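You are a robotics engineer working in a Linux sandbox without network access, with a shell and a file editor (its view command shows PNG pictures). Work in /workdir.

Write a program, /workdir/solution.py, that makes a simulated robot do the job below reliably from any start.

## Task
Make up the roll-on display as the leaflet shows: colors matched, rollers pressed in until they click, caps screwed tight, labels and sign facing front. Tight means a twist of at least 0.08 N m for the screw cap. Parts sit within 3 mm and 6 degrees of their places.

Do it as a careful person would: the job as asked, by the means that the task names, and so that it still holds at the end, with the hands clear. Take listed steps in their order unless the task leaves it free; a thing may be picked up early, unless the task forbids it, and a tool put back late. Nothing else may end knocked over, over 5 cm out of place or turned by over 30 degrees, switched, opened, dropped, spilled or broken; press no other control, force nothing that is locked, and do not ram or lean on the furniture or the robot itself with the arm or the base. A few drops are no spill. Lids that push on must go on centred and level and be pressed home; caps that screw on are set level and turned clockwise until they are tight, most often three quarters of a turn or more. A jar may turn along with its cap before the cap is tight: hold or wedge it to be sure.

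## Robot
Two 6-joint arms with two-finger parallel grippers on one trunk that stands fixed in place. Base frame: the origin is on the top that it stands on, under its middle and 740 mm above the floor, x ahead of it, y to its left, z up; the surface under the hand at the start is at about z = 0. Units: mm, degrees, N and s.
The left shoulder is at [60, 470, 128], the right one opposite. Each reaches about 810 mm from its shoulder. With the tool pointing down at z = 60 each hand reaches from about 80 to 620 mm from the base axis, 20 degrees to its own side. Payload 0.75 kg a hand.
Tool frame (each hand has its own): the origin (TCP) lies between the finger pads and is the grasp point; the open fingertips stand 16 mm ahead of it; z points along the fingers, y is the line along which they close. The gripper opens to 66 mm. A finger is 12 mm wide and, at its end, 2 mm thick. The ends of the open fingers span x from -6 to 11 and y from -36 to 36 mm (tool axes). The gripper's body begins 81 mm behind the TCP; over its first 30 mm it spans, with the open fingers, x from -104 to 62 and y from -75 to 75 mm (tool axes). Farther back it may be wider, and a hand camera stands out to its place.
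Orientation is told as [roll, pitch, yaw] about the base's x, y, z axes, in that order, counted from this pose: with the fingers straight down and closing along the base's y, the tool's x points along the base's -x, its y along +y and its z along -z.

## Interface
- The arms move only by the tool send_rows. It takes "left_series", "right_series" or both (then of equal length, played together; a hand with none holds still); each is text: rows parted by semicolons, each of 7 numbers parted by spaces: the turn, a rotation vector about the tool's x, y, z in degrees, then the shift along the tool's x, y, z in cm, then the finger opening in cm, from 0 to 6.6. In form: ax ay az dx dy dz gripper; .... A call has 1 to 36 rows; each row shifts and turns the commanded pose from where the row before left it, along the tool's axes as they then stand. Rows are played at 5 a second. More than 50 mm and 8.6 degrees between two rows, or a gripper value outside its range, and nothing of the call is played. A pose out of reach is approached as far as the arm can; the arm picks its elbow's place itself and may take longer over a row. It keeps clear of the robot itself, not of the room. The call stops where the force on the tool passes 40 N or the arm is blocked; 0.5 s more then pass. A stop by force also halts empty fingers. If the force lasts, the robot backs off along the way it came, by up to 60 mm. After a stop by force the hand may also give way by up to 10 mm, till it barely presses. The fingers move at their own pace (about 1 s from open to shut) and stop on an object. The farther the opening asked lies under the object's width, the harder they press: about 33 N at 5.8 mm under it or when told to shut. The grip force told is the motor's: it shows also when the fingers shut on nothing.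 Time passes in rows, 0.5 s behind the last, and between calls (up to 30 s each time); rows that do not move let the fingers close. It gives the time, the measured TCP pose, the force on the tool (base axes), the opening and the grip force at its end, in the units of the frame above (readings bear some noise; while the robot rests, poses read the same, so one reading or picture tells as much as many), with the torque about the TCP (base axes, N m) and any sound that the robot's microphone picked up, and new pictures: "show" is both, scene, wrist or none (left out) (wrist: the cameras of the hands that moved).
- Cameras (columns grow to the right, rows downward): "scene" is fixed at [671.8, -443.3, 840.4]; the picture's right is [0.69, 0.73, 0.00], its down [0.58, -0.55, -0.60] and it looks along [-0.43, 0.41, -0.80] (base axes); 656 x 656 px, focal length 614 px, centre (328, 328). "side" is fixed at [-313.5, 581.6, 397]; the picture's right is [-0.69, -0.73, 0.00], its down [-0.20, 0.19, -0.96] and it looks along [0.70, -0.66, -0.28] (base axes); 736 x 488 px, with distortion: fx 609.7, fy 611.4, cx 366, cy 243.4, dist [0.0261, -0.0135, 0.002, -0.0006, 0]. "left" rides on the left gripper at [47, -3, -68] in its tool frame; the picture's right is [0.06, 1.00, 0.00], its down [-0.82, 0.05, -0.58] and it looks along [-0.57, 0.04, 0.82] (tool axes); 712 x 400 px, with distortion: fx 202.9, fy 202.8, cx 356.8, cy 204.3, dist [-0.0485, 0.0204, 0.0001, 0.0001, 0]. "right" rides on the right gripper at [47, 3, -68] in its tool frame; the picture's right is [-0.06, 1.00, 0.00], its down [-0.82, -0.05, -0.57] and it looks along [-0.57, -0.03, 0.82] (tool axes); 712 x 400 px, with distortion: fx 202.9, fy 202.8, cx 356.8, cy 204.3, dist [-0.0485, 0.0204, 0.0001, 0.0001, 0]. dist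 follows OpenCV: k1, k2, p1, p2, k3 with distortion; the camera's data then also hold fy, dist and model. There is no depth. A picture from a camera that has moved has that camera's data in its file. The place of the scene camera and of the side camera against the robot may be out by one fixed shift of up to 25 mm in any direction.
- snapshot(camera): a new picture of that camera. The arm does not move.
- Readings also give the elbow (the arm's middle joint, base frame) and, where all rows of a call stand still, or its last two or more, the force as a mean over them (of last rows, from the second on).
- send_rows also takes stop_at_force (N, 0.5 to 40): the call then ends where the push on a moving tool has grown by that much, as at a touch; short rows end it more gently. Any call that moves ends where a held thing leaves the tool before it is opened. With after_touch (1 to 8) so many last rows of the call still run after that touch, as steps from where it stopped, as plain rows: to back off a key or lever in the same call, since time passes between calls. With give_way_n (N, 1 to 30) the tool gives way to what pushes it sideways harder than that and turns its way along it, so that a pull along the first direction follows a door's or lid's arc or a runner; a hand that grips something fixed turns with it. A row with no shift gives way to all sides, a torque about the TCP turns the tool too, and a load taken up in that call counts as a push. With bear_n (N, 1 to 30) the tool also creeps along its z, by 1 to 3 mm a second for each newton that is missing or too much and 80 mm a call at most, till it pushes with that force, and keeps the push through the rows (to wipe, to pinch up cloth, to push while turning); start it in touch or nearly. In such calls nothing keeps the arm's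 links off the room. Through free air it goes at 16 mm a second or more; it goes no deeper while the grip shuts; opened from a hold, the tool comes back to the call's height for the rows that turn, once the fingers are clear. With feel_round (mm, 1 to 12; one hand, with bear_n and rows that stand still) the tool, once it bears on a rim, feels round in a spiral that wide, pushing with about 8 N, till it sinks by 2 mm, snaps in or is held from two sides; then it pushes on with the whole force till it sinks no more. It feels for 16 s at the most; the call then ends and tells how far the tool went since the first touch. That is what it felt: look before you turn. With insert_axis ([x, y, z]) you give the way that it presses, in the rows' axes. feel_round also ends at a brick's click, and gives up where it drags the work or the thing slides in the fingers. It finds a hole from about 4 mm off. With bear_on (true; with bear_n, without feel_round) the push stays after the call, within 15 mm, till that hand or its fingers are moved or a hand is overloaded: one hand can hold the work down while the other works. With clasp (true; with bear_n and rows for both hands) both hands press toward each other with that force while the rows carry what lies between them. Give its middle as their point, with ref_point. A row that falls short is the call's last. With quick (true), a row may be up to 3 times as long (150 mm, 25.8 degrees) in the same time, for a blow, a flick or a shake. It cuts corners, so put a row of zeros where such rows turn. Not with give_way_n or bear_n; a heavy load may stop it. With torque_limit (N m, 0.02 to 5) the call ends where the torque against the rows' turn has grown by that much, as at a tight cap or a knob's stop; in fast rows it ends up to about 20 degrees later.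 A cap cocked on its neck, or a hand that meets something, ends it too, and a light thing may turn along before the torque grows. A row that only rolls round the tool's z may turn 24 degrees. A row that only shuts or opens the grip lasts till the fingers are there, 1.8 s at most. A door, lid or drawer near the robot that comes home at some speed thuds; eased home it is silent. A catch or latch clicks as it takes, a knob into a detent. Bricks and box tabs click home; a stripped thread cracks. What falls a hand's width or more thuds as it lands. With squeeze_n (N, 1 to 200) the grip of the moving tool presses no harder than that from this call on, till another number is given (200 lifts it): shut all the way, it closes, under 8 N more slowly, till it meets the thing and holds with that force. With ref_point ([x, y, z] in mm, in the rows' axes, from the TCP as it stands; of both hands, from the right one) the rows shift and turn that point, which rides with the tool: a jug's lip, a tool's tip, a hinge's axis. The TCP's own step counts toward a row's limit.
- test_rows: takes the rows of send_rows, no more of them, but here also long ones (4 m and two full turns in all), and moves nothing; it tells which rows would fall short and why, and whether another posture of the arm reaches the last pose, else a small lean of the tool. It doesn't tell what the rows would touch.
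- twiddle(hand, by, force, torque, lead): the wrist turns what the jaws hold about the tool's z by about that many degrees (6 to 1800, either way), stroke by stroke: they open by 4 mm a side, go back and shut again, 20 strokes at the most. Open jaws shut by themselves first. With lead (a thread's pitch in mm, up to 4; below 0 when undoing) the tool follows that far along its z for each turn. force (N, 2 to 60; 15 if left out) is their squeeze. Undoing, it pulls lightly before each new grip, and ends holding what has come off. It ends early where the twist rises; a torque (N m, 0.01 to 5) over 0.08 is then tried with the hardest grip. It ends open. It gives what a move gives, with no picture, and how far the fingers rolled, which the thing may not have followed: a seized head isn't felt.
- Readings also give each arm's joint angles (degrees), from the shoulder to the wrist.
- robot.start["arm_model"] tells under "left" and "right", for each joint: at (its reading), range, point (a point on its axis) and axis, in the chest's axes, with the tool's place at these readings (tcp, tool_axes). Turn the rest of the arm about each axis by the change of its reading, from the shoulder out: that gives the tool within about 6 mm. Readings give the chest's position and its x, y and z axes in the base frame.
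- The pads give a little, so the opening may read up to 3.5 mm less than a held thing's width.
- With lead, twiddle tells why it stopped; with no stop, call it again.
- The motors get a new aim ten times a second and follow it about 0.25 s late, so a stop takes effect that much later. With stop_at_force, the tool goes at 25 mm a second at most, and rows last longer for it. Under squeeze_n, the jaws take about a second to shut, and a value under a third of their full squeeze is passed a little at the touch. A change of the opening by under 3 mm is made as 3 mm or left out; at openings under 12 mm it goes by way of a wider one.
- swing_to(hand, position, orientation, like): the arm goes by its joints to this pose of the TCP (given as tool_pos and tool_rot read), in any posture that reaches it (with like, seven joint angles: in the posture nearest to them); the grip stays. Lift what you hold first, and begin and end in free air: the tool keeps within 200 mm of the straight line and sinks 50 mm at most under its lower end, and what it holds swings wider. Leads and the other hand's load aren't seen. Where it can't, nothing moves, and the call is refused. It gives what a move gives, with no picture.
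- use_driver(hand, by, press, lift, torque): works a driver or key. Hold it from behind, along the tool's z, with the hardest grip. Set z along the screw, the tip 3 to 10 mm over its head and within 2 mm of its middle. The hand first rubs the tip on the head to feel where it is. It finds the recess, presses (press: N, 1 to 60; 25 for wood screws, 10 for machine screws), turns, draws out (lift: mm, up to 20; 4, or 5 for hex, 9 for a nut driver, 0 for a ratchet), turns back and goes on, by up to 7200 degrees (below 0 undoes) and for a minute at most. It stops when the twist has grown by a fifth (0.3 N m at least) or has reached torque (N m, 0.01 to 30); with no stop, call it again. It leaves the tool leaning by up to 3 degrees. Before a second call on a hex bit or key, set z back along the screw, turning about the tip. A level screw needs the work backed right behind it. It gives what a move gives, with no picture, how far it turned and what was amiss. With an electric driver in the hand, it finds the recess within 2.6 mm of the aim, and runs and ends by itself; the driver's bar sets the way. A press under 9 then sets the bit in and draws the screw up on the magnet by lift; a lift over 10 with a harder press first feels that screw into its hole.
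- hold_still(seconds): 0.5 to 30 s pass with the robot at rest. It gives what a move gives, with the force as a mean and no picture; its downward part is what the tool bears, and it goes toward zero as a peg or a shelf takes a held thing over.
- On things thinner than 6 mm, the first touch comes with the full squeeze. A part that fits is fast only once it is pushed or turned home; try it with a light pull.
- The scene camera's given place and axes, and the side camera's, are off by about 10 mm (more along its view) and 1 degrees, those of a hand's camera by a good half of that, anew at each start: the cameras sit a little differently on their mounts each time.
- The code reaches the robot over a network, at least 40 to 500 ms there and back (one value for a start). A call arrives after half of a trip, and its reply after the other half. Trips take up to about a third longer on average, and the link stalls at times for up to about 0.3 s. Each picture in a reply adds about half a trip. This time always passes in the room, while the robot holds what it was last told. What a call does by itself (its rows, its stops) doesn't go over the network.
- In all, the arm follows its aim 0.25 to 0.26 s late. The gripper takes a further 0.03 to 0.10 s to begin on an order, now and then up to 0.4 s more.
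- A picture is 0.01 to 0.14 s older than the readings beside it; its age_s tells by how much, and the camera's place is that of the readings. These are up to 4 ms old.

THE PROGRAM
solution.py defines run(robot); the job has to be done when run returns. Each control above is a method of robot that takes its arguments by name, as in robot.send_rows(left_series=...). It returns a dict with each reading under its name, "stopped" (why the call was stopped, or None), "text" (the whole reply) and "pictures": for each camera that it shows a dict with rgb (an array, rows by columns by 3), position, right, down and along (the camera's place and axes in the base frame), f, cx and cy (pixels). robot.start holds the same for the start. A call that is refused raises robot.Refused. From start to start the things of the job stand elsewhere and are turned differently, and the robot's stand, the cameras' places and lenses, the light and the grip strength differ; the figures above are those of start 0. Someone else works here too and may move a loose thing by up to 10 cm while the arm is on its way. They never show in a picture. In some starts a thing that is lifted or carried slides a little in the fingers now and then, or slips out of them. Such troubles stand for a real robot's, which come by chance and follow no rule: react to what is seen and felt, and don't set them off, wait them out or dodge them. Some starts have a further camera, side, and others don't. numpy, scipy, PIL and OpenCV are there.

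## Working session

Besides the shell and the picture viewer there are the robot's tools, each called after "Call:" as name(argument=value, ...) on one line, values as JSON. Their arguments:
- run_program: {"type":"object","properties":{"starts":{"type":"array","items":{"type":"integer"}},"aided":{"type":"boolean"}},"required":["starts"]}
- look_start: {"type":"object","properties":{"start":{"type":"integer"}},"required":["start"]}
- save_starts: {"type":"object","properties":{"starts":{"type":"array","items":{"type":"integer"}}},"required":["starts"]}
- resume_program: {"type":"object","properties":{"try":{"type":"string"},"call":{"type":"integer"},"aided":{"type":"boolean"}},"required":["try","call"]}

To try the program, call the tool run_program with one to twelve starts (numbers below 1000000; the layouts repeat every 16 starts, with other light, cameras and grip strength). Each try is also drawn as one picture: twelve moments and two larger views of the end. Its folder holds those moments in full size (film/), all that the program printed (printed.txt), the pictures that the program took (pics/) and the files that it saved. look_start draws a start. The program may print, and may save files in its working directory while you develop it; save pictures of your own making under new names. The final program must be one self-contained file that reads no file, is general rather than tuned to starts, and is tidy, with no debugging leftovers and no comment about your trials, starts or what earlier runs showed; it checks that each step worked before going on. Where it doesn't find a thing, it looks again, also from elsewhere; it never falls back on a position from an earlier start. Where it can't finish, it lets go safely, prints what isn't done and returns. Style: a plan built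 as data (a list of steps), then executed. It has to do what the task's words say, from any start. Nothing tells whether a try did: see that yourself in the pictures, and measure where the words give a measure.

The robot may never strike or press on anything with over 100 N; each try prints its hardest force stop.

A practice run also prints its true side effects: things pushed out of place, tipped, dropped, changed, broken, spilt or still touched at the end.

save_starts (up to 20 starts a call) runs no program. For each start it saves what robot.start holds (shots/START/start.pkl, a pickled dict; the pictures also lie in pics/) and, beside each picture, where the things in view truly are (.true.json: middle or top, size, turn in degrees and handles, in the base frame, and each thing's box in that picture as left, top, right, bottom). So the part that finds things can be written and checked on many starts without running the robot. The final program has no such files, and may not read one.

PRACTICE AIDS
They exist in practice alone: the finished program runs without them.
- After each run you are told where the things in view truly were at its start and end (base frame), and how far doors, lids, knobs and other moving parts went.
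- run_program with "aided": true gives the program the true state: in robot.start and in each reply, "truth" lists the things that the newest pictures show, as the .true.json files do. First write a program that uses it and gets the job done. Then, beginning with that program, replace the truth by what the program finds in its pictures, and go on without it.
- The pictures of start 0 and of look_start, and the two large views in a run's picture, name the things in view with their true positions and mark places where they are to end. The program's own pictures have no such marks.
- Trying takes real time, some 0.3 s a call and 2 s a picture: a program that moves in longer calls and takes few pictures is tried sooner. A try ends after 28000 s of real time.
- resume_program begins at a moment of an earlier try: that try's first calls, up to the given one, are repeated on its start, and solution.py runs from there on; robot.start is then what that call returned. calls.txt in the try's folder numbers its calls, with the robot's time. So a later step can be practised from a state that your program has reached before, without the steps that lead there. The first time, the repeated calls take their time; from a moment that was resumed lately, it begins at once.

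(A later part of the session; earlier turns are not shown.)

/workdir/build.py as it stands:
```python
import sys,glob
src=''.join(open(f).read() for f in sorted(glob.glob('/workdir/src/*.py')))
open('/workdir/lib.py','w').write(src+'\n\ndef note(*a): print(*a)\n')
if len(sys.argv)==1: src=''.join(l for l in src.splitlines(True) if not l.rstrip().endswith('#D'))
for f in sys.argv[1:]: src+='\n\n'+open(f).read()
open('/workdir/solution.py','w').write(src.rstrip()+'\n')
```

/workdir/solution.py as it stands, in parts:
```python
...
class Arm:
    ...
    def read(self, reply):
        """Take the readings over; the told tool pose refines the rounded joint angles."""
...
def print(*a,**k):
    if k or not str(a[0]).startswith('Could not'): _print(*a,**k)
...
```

```bash
cd /workdir && sed -n 1,74p src/20_view.py; echo ......; sed -n 95,400p src/20_view.py
```

```text
# ---------------------------------------------------------------------------- pictures

COLORS = ('lavender', 'rose', 'orange', 'lemon', 'mint', 'juniper')
DARK, PALE, OTHER, HIDDEN = 6, 7, -1, -2
LINEAR = (255 * (np.arange(256) / 255) ** 2.2).astype(np.float32)
HUES = (((237, 293, .1, 40),),  # for each color: from, to, least saturation, least value
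        ((280, 355, .04, 40), (355, 372, .3, 110)),
        ((6, 34, .66, 40), (8, 24, .4, 150)),
        ((35, 65, .6, 40), (44, 70, .38, 120)),
        ((85, 175, .12, 40),),
        ((198, 242, .2, 40),))
FINGER_OUTLINES = (
    [(8.4, 0, 16.6), (8.4, 2.3, 16.6), (-1.6, 0, 16.6), (19, 24, -36), (-29, 7.5, -60), (0, 24, -58)],
    [(31, 6.5, -45), (31, 22, -45), (32, 7, -56), (32, 24, -56), (-29, 7.5, -60), (19, 24, -36),
     (-29, 9, -85), (28, 24, -80)])


def channels(rgb):
    """Red, green, blue, hue, saturation and value of a slightly smoothed picture."""
    image = cv2.GaussianBlur(np.float32(rgb), (3, 3), .6)
    return *cv2.split(image), *cv2.split(cv2.cvtColor(image, cv2.COLOR_RGB2HSV))


def color_classes(rgb):
    """For each pixel an index into COLORS, or DARK, PALE or OTHER, judged against the wood."""
    red, green, blue, hue, saturation, value = channels(rgb)
    chroma = saturation * value
    wood = (hue > 22) & (hue < 50) & (value > 110) & (chroma > 35) & (chroma < 115) & (saturation > .27)
    wood_chroma, wood_value = (np.median(chroma[wood]), np.median(value[wood])) if wood.sum() > 3000 else (75, 165)
    warm = chroma > np.minimum(.62 * value + 9, wood_chroma + 32)
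    golden = 24 + value / 17 + np.maximum(value - 200, 0) / 10  # the hue that parts orange from lemon
    yellow = np.where(hue > 42, warm | ((green - blue > 72) & (red < green + 12)), chroma > .72 * value + 9)
    return np.select([(hue > 245) & (hue <= 295) & (chroma > 10 + .12 * value),
                      ((hue - 295) % 360 < np.select([value > 100, value > 70], [69, 62], 55)) & (chroma > np.where((value > 190) & (hue < 340) & (hue > 295), 22, 15 + value / 11)),
                      (hue > 8) & (hue <= golden) & warm & (value > np.where(saturation > .86, 68, 85)),
                      (hue > golden) & (hue < 72) & yellow & (value > 60),
                      (hue > 85) & (hue < 170) & (chroma > 10 + .1 * value),
                      (hue > 200) & (hue <= 245) & (chroma > 12 + .2 * value),
                      value < .45 * wood_value,
                      saturation < .6 * wood_chroma / wood_value], range(8), OTHER).astype(np.int8)


class View:
    """A hand camera's picture, with the joint readings and the finger opening at its time."""

    def __init__(self, arm, picture):
        self.arm, self.q, self.opening = arm, arm.q.copy(), arm.opening
        self.rgb = np.ascontiguousarray(picture['rgb'], np.uint8)
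        self.size = np.array(self.rgb.shape[1::-1])
        self.focal = np.array([picture['f'], picture.get('fy', picture['f'])])
        self.centre = np.array([picture['cx'], picture['cy']]) - .5
        self.distortion = np.array(picture.get('dist', np.zeros(5)), float)
        self.linear, self.raw_classes = LINEAR[self.rgb], color_classes(self.rgb)
        self.update()

    def update(self):
        self.tool = self.arm.fk(self.q)
        self.camera = self.tool @ self.arm.mount
        self.eye = self.camera[:3, 3]
        self.classes = np.where(self.finger_mask(), HIDDEN, self.raw_classes).astype(np.int16)

    def hide(self, corners, color=None):
        """Count everything, or one color, as unseen within the outline of some points."""
        if ((corners - self.eye) @ self.camera[:3, 2]).min() > 15:
            mask = np.zeros(self.classes.shape, np.uint8)
            cv2.fillConvexPoly(mask, cv2.convexHull(np.int32(np.clip(self.project(corners), -3000, 3000))), 1)
            self.classes[(mask > 0) & ((self.classes == color) | (color is None))] = HIDDEN

    def recolored(self, mask, color):
        other = copy.copy(self)
        other.classes = np.where(mask & (self.classes != HIDDEN), color, self.classes).astype(np.int16)
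        return other

......
    def project(self, points, camera=None):
        camera = self.camera if camera is None else camera
        local = (points - camera[:3, 3]) @ camera[:3, :3]
        slope = np.clip(local[..., :2] / np.maximum(local[..., 2:], 1e-3), -20, 20)
        return self.distort(slope) * self.focal + self.centre

    def rays(self, pixels):
        seen = (np.asarray(pixels, float) - self.centre) / self.focal
        m = seen.copy()
        for _ in range(15):
            m += .6 * (seen - self.distort(m))
        return np.concatenate([m, np.ones_like(m[..., :1])], -1) @ self.camera[:3, :3].T

    def on_plane(self, pixels, height):
        rays = self.rays(pixels)
        return self.eye + rays * ((height - self.eye[2]) / np.minimum(rays[..., 2:], -1e-3))

    def finger_mask(self):
        mask = np.zeros(self.rgb.shape[:2], np.uint8)
        for outline, side in itertools.product(FINGER_OUTLINES, (1, -1)):
            points = (np.array(outline) + Y * self.opening / 2) * [1, side, 1]
            pairs = np.linspace(points[:, None], points[None], 6).reshape(-1, 3)
            pixels = np.clip(self.project(pairs, self.arm.mount), -3000, 3000)
            cv2.fillConvexPoly(mask, cv2.convexHull(np.int32(np.round(pixels))), 1)
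        return cv2.dilate(mask, np.ones((5, 5), np.uint8))

    def inside(self, pixels, margin=4):
        return ((pixels > margin) & (pixels < self.size - 1 - margin)).all(-1)

    def sample(self, image, pixels, method=cv2.INTER_LINEAR):
        grid = np.float32(pixels).reshape(len(pixels), -1, 2)
        values = cv2.remap(image, grid, None, method, borderMode=cv2.BORDER_REPLICATE)
        return values.reshape(pixels.shape[:-1] + image.shape[2:])

    def colors_at(self, pixels):
        return self.sample(self.rgb, pixels).astype(float)

    def classes_at(self, pixels):
        return np.where(self.inside(pixels, 1), self.sample(self.classes, pixels, cv2.INTER_NEAREST), HIDDEN)

    def classes_of(self, points):
        ahead = (points - self.eye) @ self.camera[:3, 2] > 20
        return np.where(ahead, self.classes_at(self.project(points)), HIDDEN)

    def normals(self, points, along, outward, camera=None):
        """Pixels of edge points, their outward normals, and how wide a mm outward shows."""
        pixels = self.project(points, camera)
        normals = unit(self.project(points + along, camera) - pixels)[:, ::-1] * [-1, 1]
        width = dot(self.project(points + outward, camera) - pixels, normals)
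        return pixels, normals * np.where(width < 0, -1, 1)[:, None], np.abs(width)

    def find_edges(self, pixels, normals, reach, sign=None):
        """Strongest step along each normal, in linear light.

        sign +1 asks for brighter outside and -1 for darker; without it, for the inner color's end.
        """
        steps = np.arange(-reach - 1, reach + 1.01, .5)
        profile = self.sample(self.linear, pixels[:, None] + normals[:, None] * steps[:, None],
                              cv2.INTER_CUBIC)
        change, steps = profile[:, 4:] - profile[:, :-4], steps[2:-2]
        if sign is None:
            inner, outer = profile[:, 1], profile[:, -1]
            share = dot(inner, outer) / (dot(outer, outer) + .06 * dot(inner, inner) + 1e-6)
            strength = np.maximum(-dot(change, unit(inner - outer * share[:, None])[:, None]), 0)
        else:
            strength = norm(change) * (change.sum(-1) * np.reshape(sign, (-1, 1)) >= 0)
        best = np.clip((strength * (1 - .3 * (steps / reach) ** 2)).argmax(1), 1, len(steps) - 2)
        a, b, c = (strength[np.arange(len(pixels)), best + k] for k in (-1, 0, 1))
        offset = steps[best] + .5 * np.clip(.5 * (a - c) / np.minimum(a - 2 * b + c, -1e-6), -1, 1)
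        return pixels + normals * offset[:, None], b * ((b >= a) & (b >= c))


def edge_points(edges):
    """Points along straight edges (start, end, count, more fields): places, directions, fields."""
    rows = [(np.add(a, np.subtract(b, a) * (.1 + .8 * (k + .5) / n)), unit(np.subtract(b, a)), *rest)
            for a, b, n, *rest in edges for k in range(n)]
    return [np.array(column) for column in zip(*rows)]


# ---------------------------------------------------------------------------- calibration

# The rack's frame: on the table under the middle of the row of pockets, x to the rear.
RACK_TOP, RACK_FRONT, RACK_BACK, RACK_HALF = 30.0, -36.3, 58.0, 176.0
POCKET_Y = (2.5 - np.arange(6)) * 58.0
PATCH_X, SLOT_X, STRIP_X = -27.0, 44.3, -126.0
POCKET_FLOOR, POCKET_HALF, SLOT_FLOOR, STRIP_TOP = 8.0, 16.0, 8.0, 12.0
FLOORS = (0.0, POCKET_FLOOR, STRIP_TOP, RACK_TOP)
HOLE, NAME, BODY = 10, 11, 12


def rack_edges():
    """Color patches, pockets, slot, name labels and body: edge, outward, kind, side it faces."""
    edges = []

    def rectangle(middle, a, b, counts, kind, facing=None):
        for (u, v), n in zip(((a, b), (b, a)), counts):
            for s in (1, -1):
                edges.append((middle + s * u - v, middle + s * u + v, n, s * unit(u), kind,
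                              -s * unit(u) if facing is None else facing))

    for i, y in enumerate(POCKET_Y):
        rectangle(np.array([PATCH_X, y, RACK_TOP]), 7 * X, 22 * Y, (8, 4), i, Z)
        rectangle(np.array([0, y, RACK_TOP]), 17.1 * X, 17.1 * Y, (4, 4), HOLE)
        rectangle(np.array([RACK_FRONT, y, 15.75]), 7.95 * Z, 24 * Y, (4, 2), NAME, -X)
    rectangle(np.array([SLOT_X, 0, RACK_TOP]), 4.4 * X, 57.1 * Y, (10, 2), HOLE)
    for z, side in ((RACK_TOP, -1), (0, 1)):
        for x, out in ((RACK_BACK, X), (RACK_FRONT, -X)):
            edges.append(((x, -RACK_HALF, z), (x, RACK_HALF, z), 30, out, BODY, side * out))
        for s, (a, b, n) in itertools.product((1, -1), ((RACK_FRONT, -20, 3), (20, RACK_BACK, 6))):
            edges.append(((a, s * RACK_HALF, z), (b, s * RACK_HALF, z), n, s * Y, BODY, side * s * Y))
    return edge_points(edges)


RACK_EDGES = rack_edges()


def finger_edges(opening):
    """The straight outline edges of both fingers, in the tool's frame."""
    lines = (((8.42, 2.28, 16), (15.58, 17.40, -19), 14, (1, .3, 1)),
             ((-2.2, 0.02, 15), (-24.8, 6.41, -48), 14, (0, -1, 0)),
             ((8, -.1, 16.64), (-1.3, -.1, 16.64), 5, (0, -1, 1)))
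    return edge_points([(np.add(a, Y * opening / 2) * m, np.add(b, Y * opening / 2) * m, n, out * m)
                        for m in np.array([[1, 1, 1], [1, -1, 1]]) for a, b, n, out in lines])


def measure_fingers(view, reach):
    points, along, outward = finger_edges(view.opening)
    pixels, normals, _ = view.normals(points, along, outward, view.arm.mount)
    found, strength = view.find_edges(pixels, normals, reach, 1)
    inner, outer = view.colors_at(found - 2.5 * normals), view.colors_at(found + 2.5 * normals)
    good = (inner.max(1) < 85) & (np.ptp(inner, axis=1) < 25) & (outer.max(1) > 115) & (strength > 12)
    return points[good], found[good], normals[good]


def measure_rack(view, camera, reach):
    points, along, outward, kind, facing = RACK_EDGES
    pixels, normals, width = view.normals(points, along, outward, camera)
    to_eye = camera[:3, 3] - points
    found, strength = view.find_edges(pixels, normals, reach, np.where((kind < 6) | (kind == NAME), -1, 1))
    inner, outer = view.colors_at(found - 2.5 * normals), view.colors_at(found + 2.5 * normals)

    def brown(c):
        return (c[:, 0] > c[:, 2] * 1.15 + 3) & (c[:, 0] > c[:, 1] * 1.12) & (c[:, 0] < 170)

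    good = np.select(
        [kind == HOLE, kind == NAME, kind == BODY],
        [brown(outer) & (outer[:, 0] > 45) & (inner[:, 0] < .7 * outer[:, 0]),
         brown(outer) & (inner[:, 2] > np.maximum(60, .6 * inner[:, 0])) & (width > .5),
         brown(inner) & (outer[:, 0] > 1.3 * inner[:, 0]) & (outer[:, 0] > 1.2 * outer[:, 2])
         & (outer[:, 0] < 1.4 * outer[:, 1])],
        brown(outer) & (view.classes_at(found - 2.5 * normals) == kind))
    good &= (view.inside(pixels, 6) & (view.classes_at(found) != HIDDEN) & (dot(to_eye, facing) > 0) & (-to_eye @ camera[:3, 2] > 30)
             & (width > .35) & (strength > 3))
    return points[good], found[good], normals[good]


def spot_rack(view):
    """Rough rack pose and camera pose in the rack's frame, from the row of color patches."""
    patches = []
    for i in range(6):
        count, labels, stats, _ = cv2.connectedComponentsWithStats(np.uint8(view.classes == i))
        for k in np.flatnonzero(stats[1:, 4] >= 25) + 1:
            points = view.on_plane(np.argwhere(labels == k)[:, ::-1], RACK_TOP)
            middle, sides, _ = cv2.minAreaRect(np.float32(points[:, :2]))
            if 34 < max(sides) < 56 and 8 < min(sides) < 22:
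                patches.append((i, np.array(middle)))
    row = []
    for (i, a), (j, b) in itertools.combinations(patches, 2):
        step = (a - b) / max(j - i, 1)
        if j > i and abs(norm(step) / 58 - 1) < .2:
            row = max(row, [(k, c) for k, c in patches if norm(c - a + (k - i) * step) < 9], key=len)
    if len(row) < 3:
        return None
    model = np.array([[PATCH_X, POCKET_Y[k], RACK_TOP] for k, _ in row])
    seen = np.array([[*c, RACK_TOP] for _, c in row])
    rack = spin(Z, np.arctan2(seen[-1, 0] - seen[0, 0], seen[0, 1] - seen[-1, 1]))
    rack[:3, 3] = seen.mean(0) - apply(rack, model.mean(0))
    camera, pixels = inv(rack) @ view.camera, view.project(seen)
    change = solve(lambda v: np.r_[(view.project(model, camera @ exp6(v)) - pixels).ravel(),
                                   v[:3] / .04, v[3:] / 10], np.zeros(6), POSE_SCALE, 3)[0]
    return rack, camera @ exp6(change)


def camera_from_rack(view, camera, reaches):
    """Camera pose in the rack's frame from the rack's edges, with the root of its weight."""
    for reach in reaches:
        points, found, normals = measure_rack(view, camera, reach)
        if len(points) < 40:
            return None
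        change, errors, information = solve(
            lambda v: np.r_[dot(view.project(points, camera @ exp6(v)) - found, normals),
                            v[:3] / .05, v[3:] / 10], np.zeros(6), POSE_SCALE, .3, 2)
        camera = camera @ exp6(change)
    if len(points) < 100 or np.median(np.abs(errors)) > .35:
        return None
    spread = np.linalg.inv(information) * .3 ** 2 + np.diag([.05 * DEG] * 3 + [.15] * 3) ** 2
    return camera, np.linalg.cholesky(np.linalg.inv(spread)).T


def fit_mount(arm, views):
    """First guess of the camera's place on the hand, from the fingers alone."""
    for reach in (24, 14, 8, 4):
        seen = [(view, *measure_fingers(view, reach)) for view in views]
        change = solve(
            lambda v: np.concatenate([dot(view.project(p, arm.nominal_mount @ exp6(v)) - found, n)
                                      for view, p, found, n in seen] + [v[:3] / .005, v[3:] / 4]),
            log6(inv(arm.nominal_mount) @ arm.mount), POSE_SCALE, 1, 2)[0]
        arm.mount = arm.nominal_mount @ exp6(change)


def calibrate(arms, rack, sightings, finger_views):
    """Fit the rack's pose, and each arm's camera mount and joint offsets, to what was seen."""
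    fingers = [(view, *measure_fingers(view, 3)) for view in finger_views]
    spread = np.array([.02] * 3 + [6] * 3 + [.03] * 6)

    def misfit(v):
        rack, out = standing(*v[:3]), []
        for arm, p in zip(arms, v[3:].reshape(-1, 12)):
            mount = arm.nominal_mount @ exp6(p[:6])
            own = [s for s in sightings if s[0].arm is arm]
            if own:
                q, cameras, weights = map(np.array, zip(*[(s[0].q, *s[1:]) for s in own]))
                errors = log6(inv(rack @ cameras) @ link_frames(arm.shoulder, q + p[6:])[:, 6] @ mount)
                out.append((weights @ errors[..., None]).ravel())
            out += [dot(view.project(points, mount) - found, normals) / .4
                    for view, points, found, normals in fingers if view.arm is arm]
            out.append(p / spread)
        return np.concatenate(out)

    start = np.concatenate([[*rack[:2, 3], yaw_of(rack)]]
                           + [np.r_[log6(inv(a.nominal_mount) @ a.mount), a.offsets] for a in arms])
    best = solve(misfit, start, np.r_[1, 1, .01, np.tile(np.r_[POSE_SCALE, [.01] * 6], len(arms))], rounds=12)[0]
    for arm, p in zip(arms, best[3:].reshape(-1, 12)):
        arm.mount, arm.offsets = arm.nominal_mount @ exp6(p[:6]), p[6:]
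    return standing(*best[:3])
```

```bash
cd /workdir && sed -n 1,49p src/35_fixtures.py; echo .....; sed -n 73,140p src/35_fixtures.py; python3 build.py; awk 'length>120{print FILENAME":"FNR": "length}' solution.py | tr '\n' ' '; python3 - <<'E'
import ast,re
s=open('/workdir/solution.py').read(); t=ast.parse(s)
names=set()
for n in ast.walk(t):
    if isinstance(n,(ast.FunctionDef,ast.ClassDef)): names.add(n.name)
    if isinstance(n,ast.Name) and isinstance(n.ctx,ast.Store): names.add(n.id)
    if isinstance(n,ast.Attribute) and isinstance(n.ctx,ast.Store): names.add(n.attr)
print('\nunused',[n for n in sorted(names) if len(re.findall(r'\b'+n+r'\b',s))<2])
E
python3 -m pyflakes solution.py 2>&1 | head; wc solution.py
```

```text
# ---------------------------------------------------------------------------- sign, holder and leaflet

SIGN_BOX = np.array([(-3, -55, 0), (3, 55, 140.0)])
HOLDER_BOX = np.array([(-24, -60, 0), (24, 60, 24.0)])
SIGN_LOGO, LOGO_RADIUS, SIGN_FOOT = np.array([-3, 0, 123.0]), 12.5, 6.0
SIGN_AT_REST = np.array([.5 * DEG, 2 * DEG, 4 * DEG, 6, 6, 1.5])
SIGN_EDGE_ON = np.array([.02 * DEG, 1 * DEG, 1 * DEG, 1.5, .02, .02])
SIGN_FACE_ON = np.array([5 * DEG, .02 * DEG, .02 * DEG, .02, 5, 5])
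SIGN_IN_HAND = np.array([.3 * DEG, .01 * DEG, .3 * DEG, .01, .3, .01])
LEAFLET_LEAN, LEAFLET_HALF, LEAFLET_LENGTH = 25 * DEG, 210.0, 300.0


def class_share(views, points, wanted, farthest=520):
    """For each point, the share of the views that show it in a class."""
    classes = np.array([np.where(norm(points - view.eye) < farthest, view.classes_of(points), HIDDEN)
                        for view in views])
    return (classes == wanted).sum(0) / ((classes != HIDDEN).sum(0) + .5)


def box_outline(box, eye, spacing=4.0):
    """Points of a box's outline as seen from the eye, with its direction and outward."""
    edges, axes = [], np.eye(3)
    for a, (i, j) in itertools.product(range(3), itertools.product((0, 1), repeat=2)):
        b, c = (a + 1) % 3, (a + 2) % 3
        shown = [(eye[k] - box[side, k]) * (2 * side - 1) > 0 for k, side in ((b, i), (c, j))]
        if shown[0] != shown[1]:
            start, end = (axes[a] * box[k, a] + axes[b] * box[i, b] + axes[c] * box[j, c] for k in (0, 1))
            outward = unit(np.cross(axes[a], start - eye))
            edges.append((start, end, int(norm(end - start) / spacing) + 1,
                          outward * np.sign(outward @ (start - box.mean(0)))))
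    return edge_points(edges)


def measure_steps(view, T, edges, reach, dark=True):
    """Edges found within reach mm: of a dark thing on lighter ground, or of a light plate."""
    points, along, outward = edges
    if not len(points):
        return points, np.zeros((0, 2)), np.zeros((0, 2))
    pixels, normals, width = view.normals(points, along, outward, inv(T) @ view.camera)
    found, strength = view.find_edges(pixels, normals, np.clip(reach * np.median(width), 2, 25), int(dark))
    inner, outer = found - 2.5 * normals, found + 2.5 * normals
    good = (view.colors_at(inner).max(1) < .55 * view.colors_at(outer).max(1) if dark
            else view.classes_at(inner) == OTHER)
    good &= (view.classes_at(outer) != HIDDEN) & (view.classes_of(apply(T, points)) != HIDDEN) & (strength > 9)
    return points[good], found[good], normals[good]


.....


def logo_contrast(views, T):
    """Near 1 where the views show the sign's dark logo on its light front."""
    ring = Turned.ring(20)[:, [2, 0, 1]]
    facing = [view for view in views if unit(apply(inv(T), view.eye) - SIGN_LOGO)[0] < -.3]
    scores = [0.0]
    for view in facing:
        inner, outer = (view.classes_of(apply(T, SIGN_LOGO + r * ring)) for r in (10, 15))
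        scores.append((inner == DARK).mean() + (outer == OTHER).mean() - 1)
    return max(scores)


def sign_lean(view, T):
    """How far a sign leans in its slot, from a view of its light top edge over the dark rack."""
    leans = np.arange(-5, 5.1, .25) * DEG
    strips = level_grid(np.array([-5.5, -1.5, 1.5, 5.5]), np.linspace(-45, 45, 19), SIGN_BOX[1, 2]).reshape(-1, 3)
    light = view.colors_at(view.project(apply(T @ spin(Y, leans), strips))).reshape(len(leans), 4, -1).mean(2)
    return leans[(light @ [-1, 1, 1, -1]).argmax()]


def search_sign(views, T):
    """The sign's pose near T if the views show its front there, else None."""
    starts = sorted((T @ shift(x, y) for x in (0, -10, 10) for y in (0, -8, 8)), key=lambda s: -logo_contrast(views, s))
    fits = [fit_pose(views, measure_sign, start, start, SIGN_AT_REST, (8, 4, 2, 1.2)) for start in starts[:3]]
    seen = max(fits, key=lambda fit: fit[1])[0]
    return seen if logo_contrast(views, seen) > .6 else None


def find_holder(views, free):
    """Pose of the sign's holder, its front toward the views; None if it isn't seen.

    free(points) tells where it may stand.
    """
    cell, xs, ys = 4.0, np.arange(0, 680, 4.0), np.arange(-620, 620, 4.0)
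    grid = level_grid(xs, ys, HOLDER_BOX[1, 2])
    dark = np.float32(class_share(views, grid, DARK))
    offsets, options = level_grid(*[np.arange(-22, 23) * cell] * 2, 0), []
    for yaw in np.arange(-90, 90, 6) * DEG:
        across, along = np.abs(offsets @ rot(Z * yaw)).transpose(2, 0, 1)[:2]
        inner = (across < 10) & (along < 58)
        outer = (across < 50) & (along < 84) & ((across > 36) | (along > 68))
        match = cv2.filter2D(dark, -1, np.float32(inner / inner.sum() - outer / outer.sum())) * free(grid)
        options.append((match.max(), standing(*grid.reshape(-1, 3)[match.argmax(), :2], yaw)))
    match, T = max(options, key=lambda option: option[0])
    near = sorted((view for view in views if view.classes_of(T[None, :3, 3] + 24 * Z)[0] == DARK),
                  key=lambda view: norm(view.eye - T[:3, 3]))[:5]
    if match < .4 or not near:
        return None
    behind = np.mean([apply(inv(T), view.eye)[0] for view in near]) > 0
    T = T @ spin(Z, np.pi * behind) @ shift(x=14)
    return fit_pose(near, measure_holder, T, T, ON_TABLE * [1, 1, 1, 1, 1, 4], (10, 5, 2, 1.5))[0]


def find_leaflet(views, rack):
    """Frame in the middle of the leaflet's lower edge; None if it isn't seen."""
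    xs, ys = np.arange(RACK_BACK + 6, 330, 2.0), np.arange(-460, 460, 4.0)
    pale = np.float32(class_share(views, apply(rack, level_grid(xs, ys, 0)), PALE))
    behind = cv2.blur(pale, (int(2 * LEAFLET_HALF / 4), 9), anchor=(-1, 0), borderType=cv2.BORDER_CONSTANT)
    step = behind[9:] - behind[:-9]
    i, j = np.unravel_index(step.argmax(), step.shape)
    return rack @ shift(xs[i + 9], ys[j]) if step.max() > .25 else None
solution.py:201: 181 solution.py:412: 133 solution.py:1096: 123 solution.py:1195: 122 solution.py:1356: 121 solution.py:1377: 124 solution.py:1378: 127 solution.py:1469: 153 solution.py:1470: 123 solution.py:1615: 121 solution.py:1658: 122 solution.py:1690: 156 solution.py:1711: 121 solution.py:1741: 122 solution.py:1778: 132 solution.py:1813: 123 solution.py:1818: 124 solution.py:1832: 123 solution.py:2049: 125 solution.py:2059: 121 solution.py:2133: 122 solution.py:2136: 130 solution.py:2252: 121 solution.py:2338: 126 solution.py:2478: 136 
unused ['run']
python3.13: No module named pyflakes
  2547  16691 132588 solution.py
```

```bash
cd /workdir && for f in src/*.py; do grep -nv '#D$' $f | awk -F: -v f=${f#src/} '{n=$1; sub(/^[0-9]+:/,""); if(length($0)>120) print f":"n":"$0}'; done; cat ed.py
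```

```text
20_view.py:35:                      ((hue - 295) % 360 < np.select([value > 100, value > 70], [69, 62], 55)) & (chroma > np.where((value > 190) & (hue < 340) & (hue > 295), 22, 15 + value / 11)),
20_view.py:246:    good &= (view.inside(pixels, 6) & (view.classes_at(found) != HIDDEN) & (dot(to_eye, facing) > 0) & (-to_eye @ camera[:3, 2] > 30)
40_arm.py:121:            if 'out of reach' in self.reply['text'] and np.abs(self.q - path[min(first + 36, len(steps))]).max() > 5 * DEG:
50_room.py:58:    spheres = np.array([(x, s * y, z, r) for x, y, z, r in ((-4, 28, -109, 173.0), (2, 35, -21, 138.0)) for s in (1, -1)])
60_scene.py:90:        things.append(block(leaflet @ spin(Y, LEAFLET_LEAN), (-5 - margin, -half, -20), (120, half, LEAFLET_LENGTH + 5)))
60_scene.py:111:                things += [block(frames[1], (-50, -55, 0), (70, 55, 340)), block(frames[2], (-50, -50, -50), (50, 50, 320)),
60_scene.py:112:                           block(frames[6], (-110, -80, -240), (70, 80, -60)), block(frames[6], (-30, -60, -60), (35, 60, 20))]
60_scene.py:204:            costs = (wish(towards[good]) + (distance[good] / 150) ** 1.5 + 2.5 * repeats[good] + .4 * posture_cost(q[good]) + .12 * norm(q[good] - arm.q)
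60_scene.py:205:                     + np.maximum(125 - tools[good, 2, 3], 0) / 30 + np.where(gaps < 15, np.inf, 12 / np.maximum(gaps, 1)))
60_scene.py:352:                views.append(self.look_at(apply(self.rack, (25, y, RACK_TOP)), lambda d: 6 * angle_between(d, Z + X / 4),
70_handling.py:30:         'cap': Grips(27, [(0, 22, 9, 0, FINE), (0, 22, 5, 1.5, FINE), (0, 12, 7, 3, (-150, -135, 135, 150))], length=34),
70_handling.py:62:                           + np.where((gaps < (.8 if opening > grips.widths.min() + 5 else -.6)) | (above_table < 0), np.inf, 6 / (np.maximum(gaps, 0) + 1))
70_handling.py:83:        costs = 40 / np.maximum(room, 1) + np.abs(spots[:, 1]) / 90 + norm(spots - part.middle) / 600 + 150 / spots[:, 0]
70_handling.py:113:            last = {arm: self.hold_costs(arm, part, goal, things, self.lift_for(part, goal)) + np.reshape(liking, (-1, 1))
70_handling.py:151:            views, kind, color, self.ground, lambda place: norm((place - part.middle)[:2]) < 40 and self.may_lie(part, place), True)
70_handling.py:187:                self.find_sign([view for arm in self.arms for view in self.survey(arm, SURVEY + SECOND_SURVEY, self.look)])
70_handling.py:192:                    views = [self.look_at(apply(sign.pose, Z * 85), lambda d: 8 * angle_between(d, sign.pose[:3, :3] @ way),
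70_handling.py:207:                self.in_sight(view.eye, ends[norm(ends - view.eye).argmin()] + 7 * way, things) for way in (X, -X, Y, -Y))]
70_handling.py:437:            room = clearance(carried(pose(place=np.outer((0, NUDGE / 2, NUDGE), way)) @ part.pose, part.balls()), things[1:])
70_handling.py:447:                q = np.stack([q] + [arm.ik(pose(place=step) @ tools, q) for step in (Z * 14, Z * HOVER, way * NUDGE)], 1)
70_handling.py:522:                for k in np.flatnonzero(~np.isnan(q).any((1, 2)) & (tools[:, 2, 2] < .2) & (np.abs(tools[:, 2, 1]) < .3)):
70_handling.py:525:                        options.append((posture_cost(q[k, 0]) + norm(rest[:3, 3] - part.middle) / 100 + 6 * unsteady, targets[k]))
80_job.py:75:        cost = min((self.hold_costs(arm, part, part.pose, things).min(1) + GRIPS[kind].costs).min() for arm in self.arms)
80_job.py:165:        costs = [self.hold_costs(arm, plug, plug.pose, things) + np.where(steep > 30, np.inf, steep / 5) for arm in self.arms]
80_job.py:311:        view = self.look_at(apply(self.slot, Z * SIGN_BOX[1, 2]), lambda d: 12 * np.abs(d @ self.slot[:3, 0]) + 3 * angle_between(d, Z),
def sub(p,a,b):
    p='/workdir/src/'+p if '/' not in p else p
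    s=open(p).read(); assert s.count(a)>=1,(p,a); open(p,'w').write(s.replace(a,b,1))
def between(p,a,b,new):
    p='/workdir/src/'+p if '/' not in p else p
    s=open(p).read(); i=s.index(a); j=s.index(b,i) if b else len(s); open(p,'w').write(s[:i]+new+s[j:])
```

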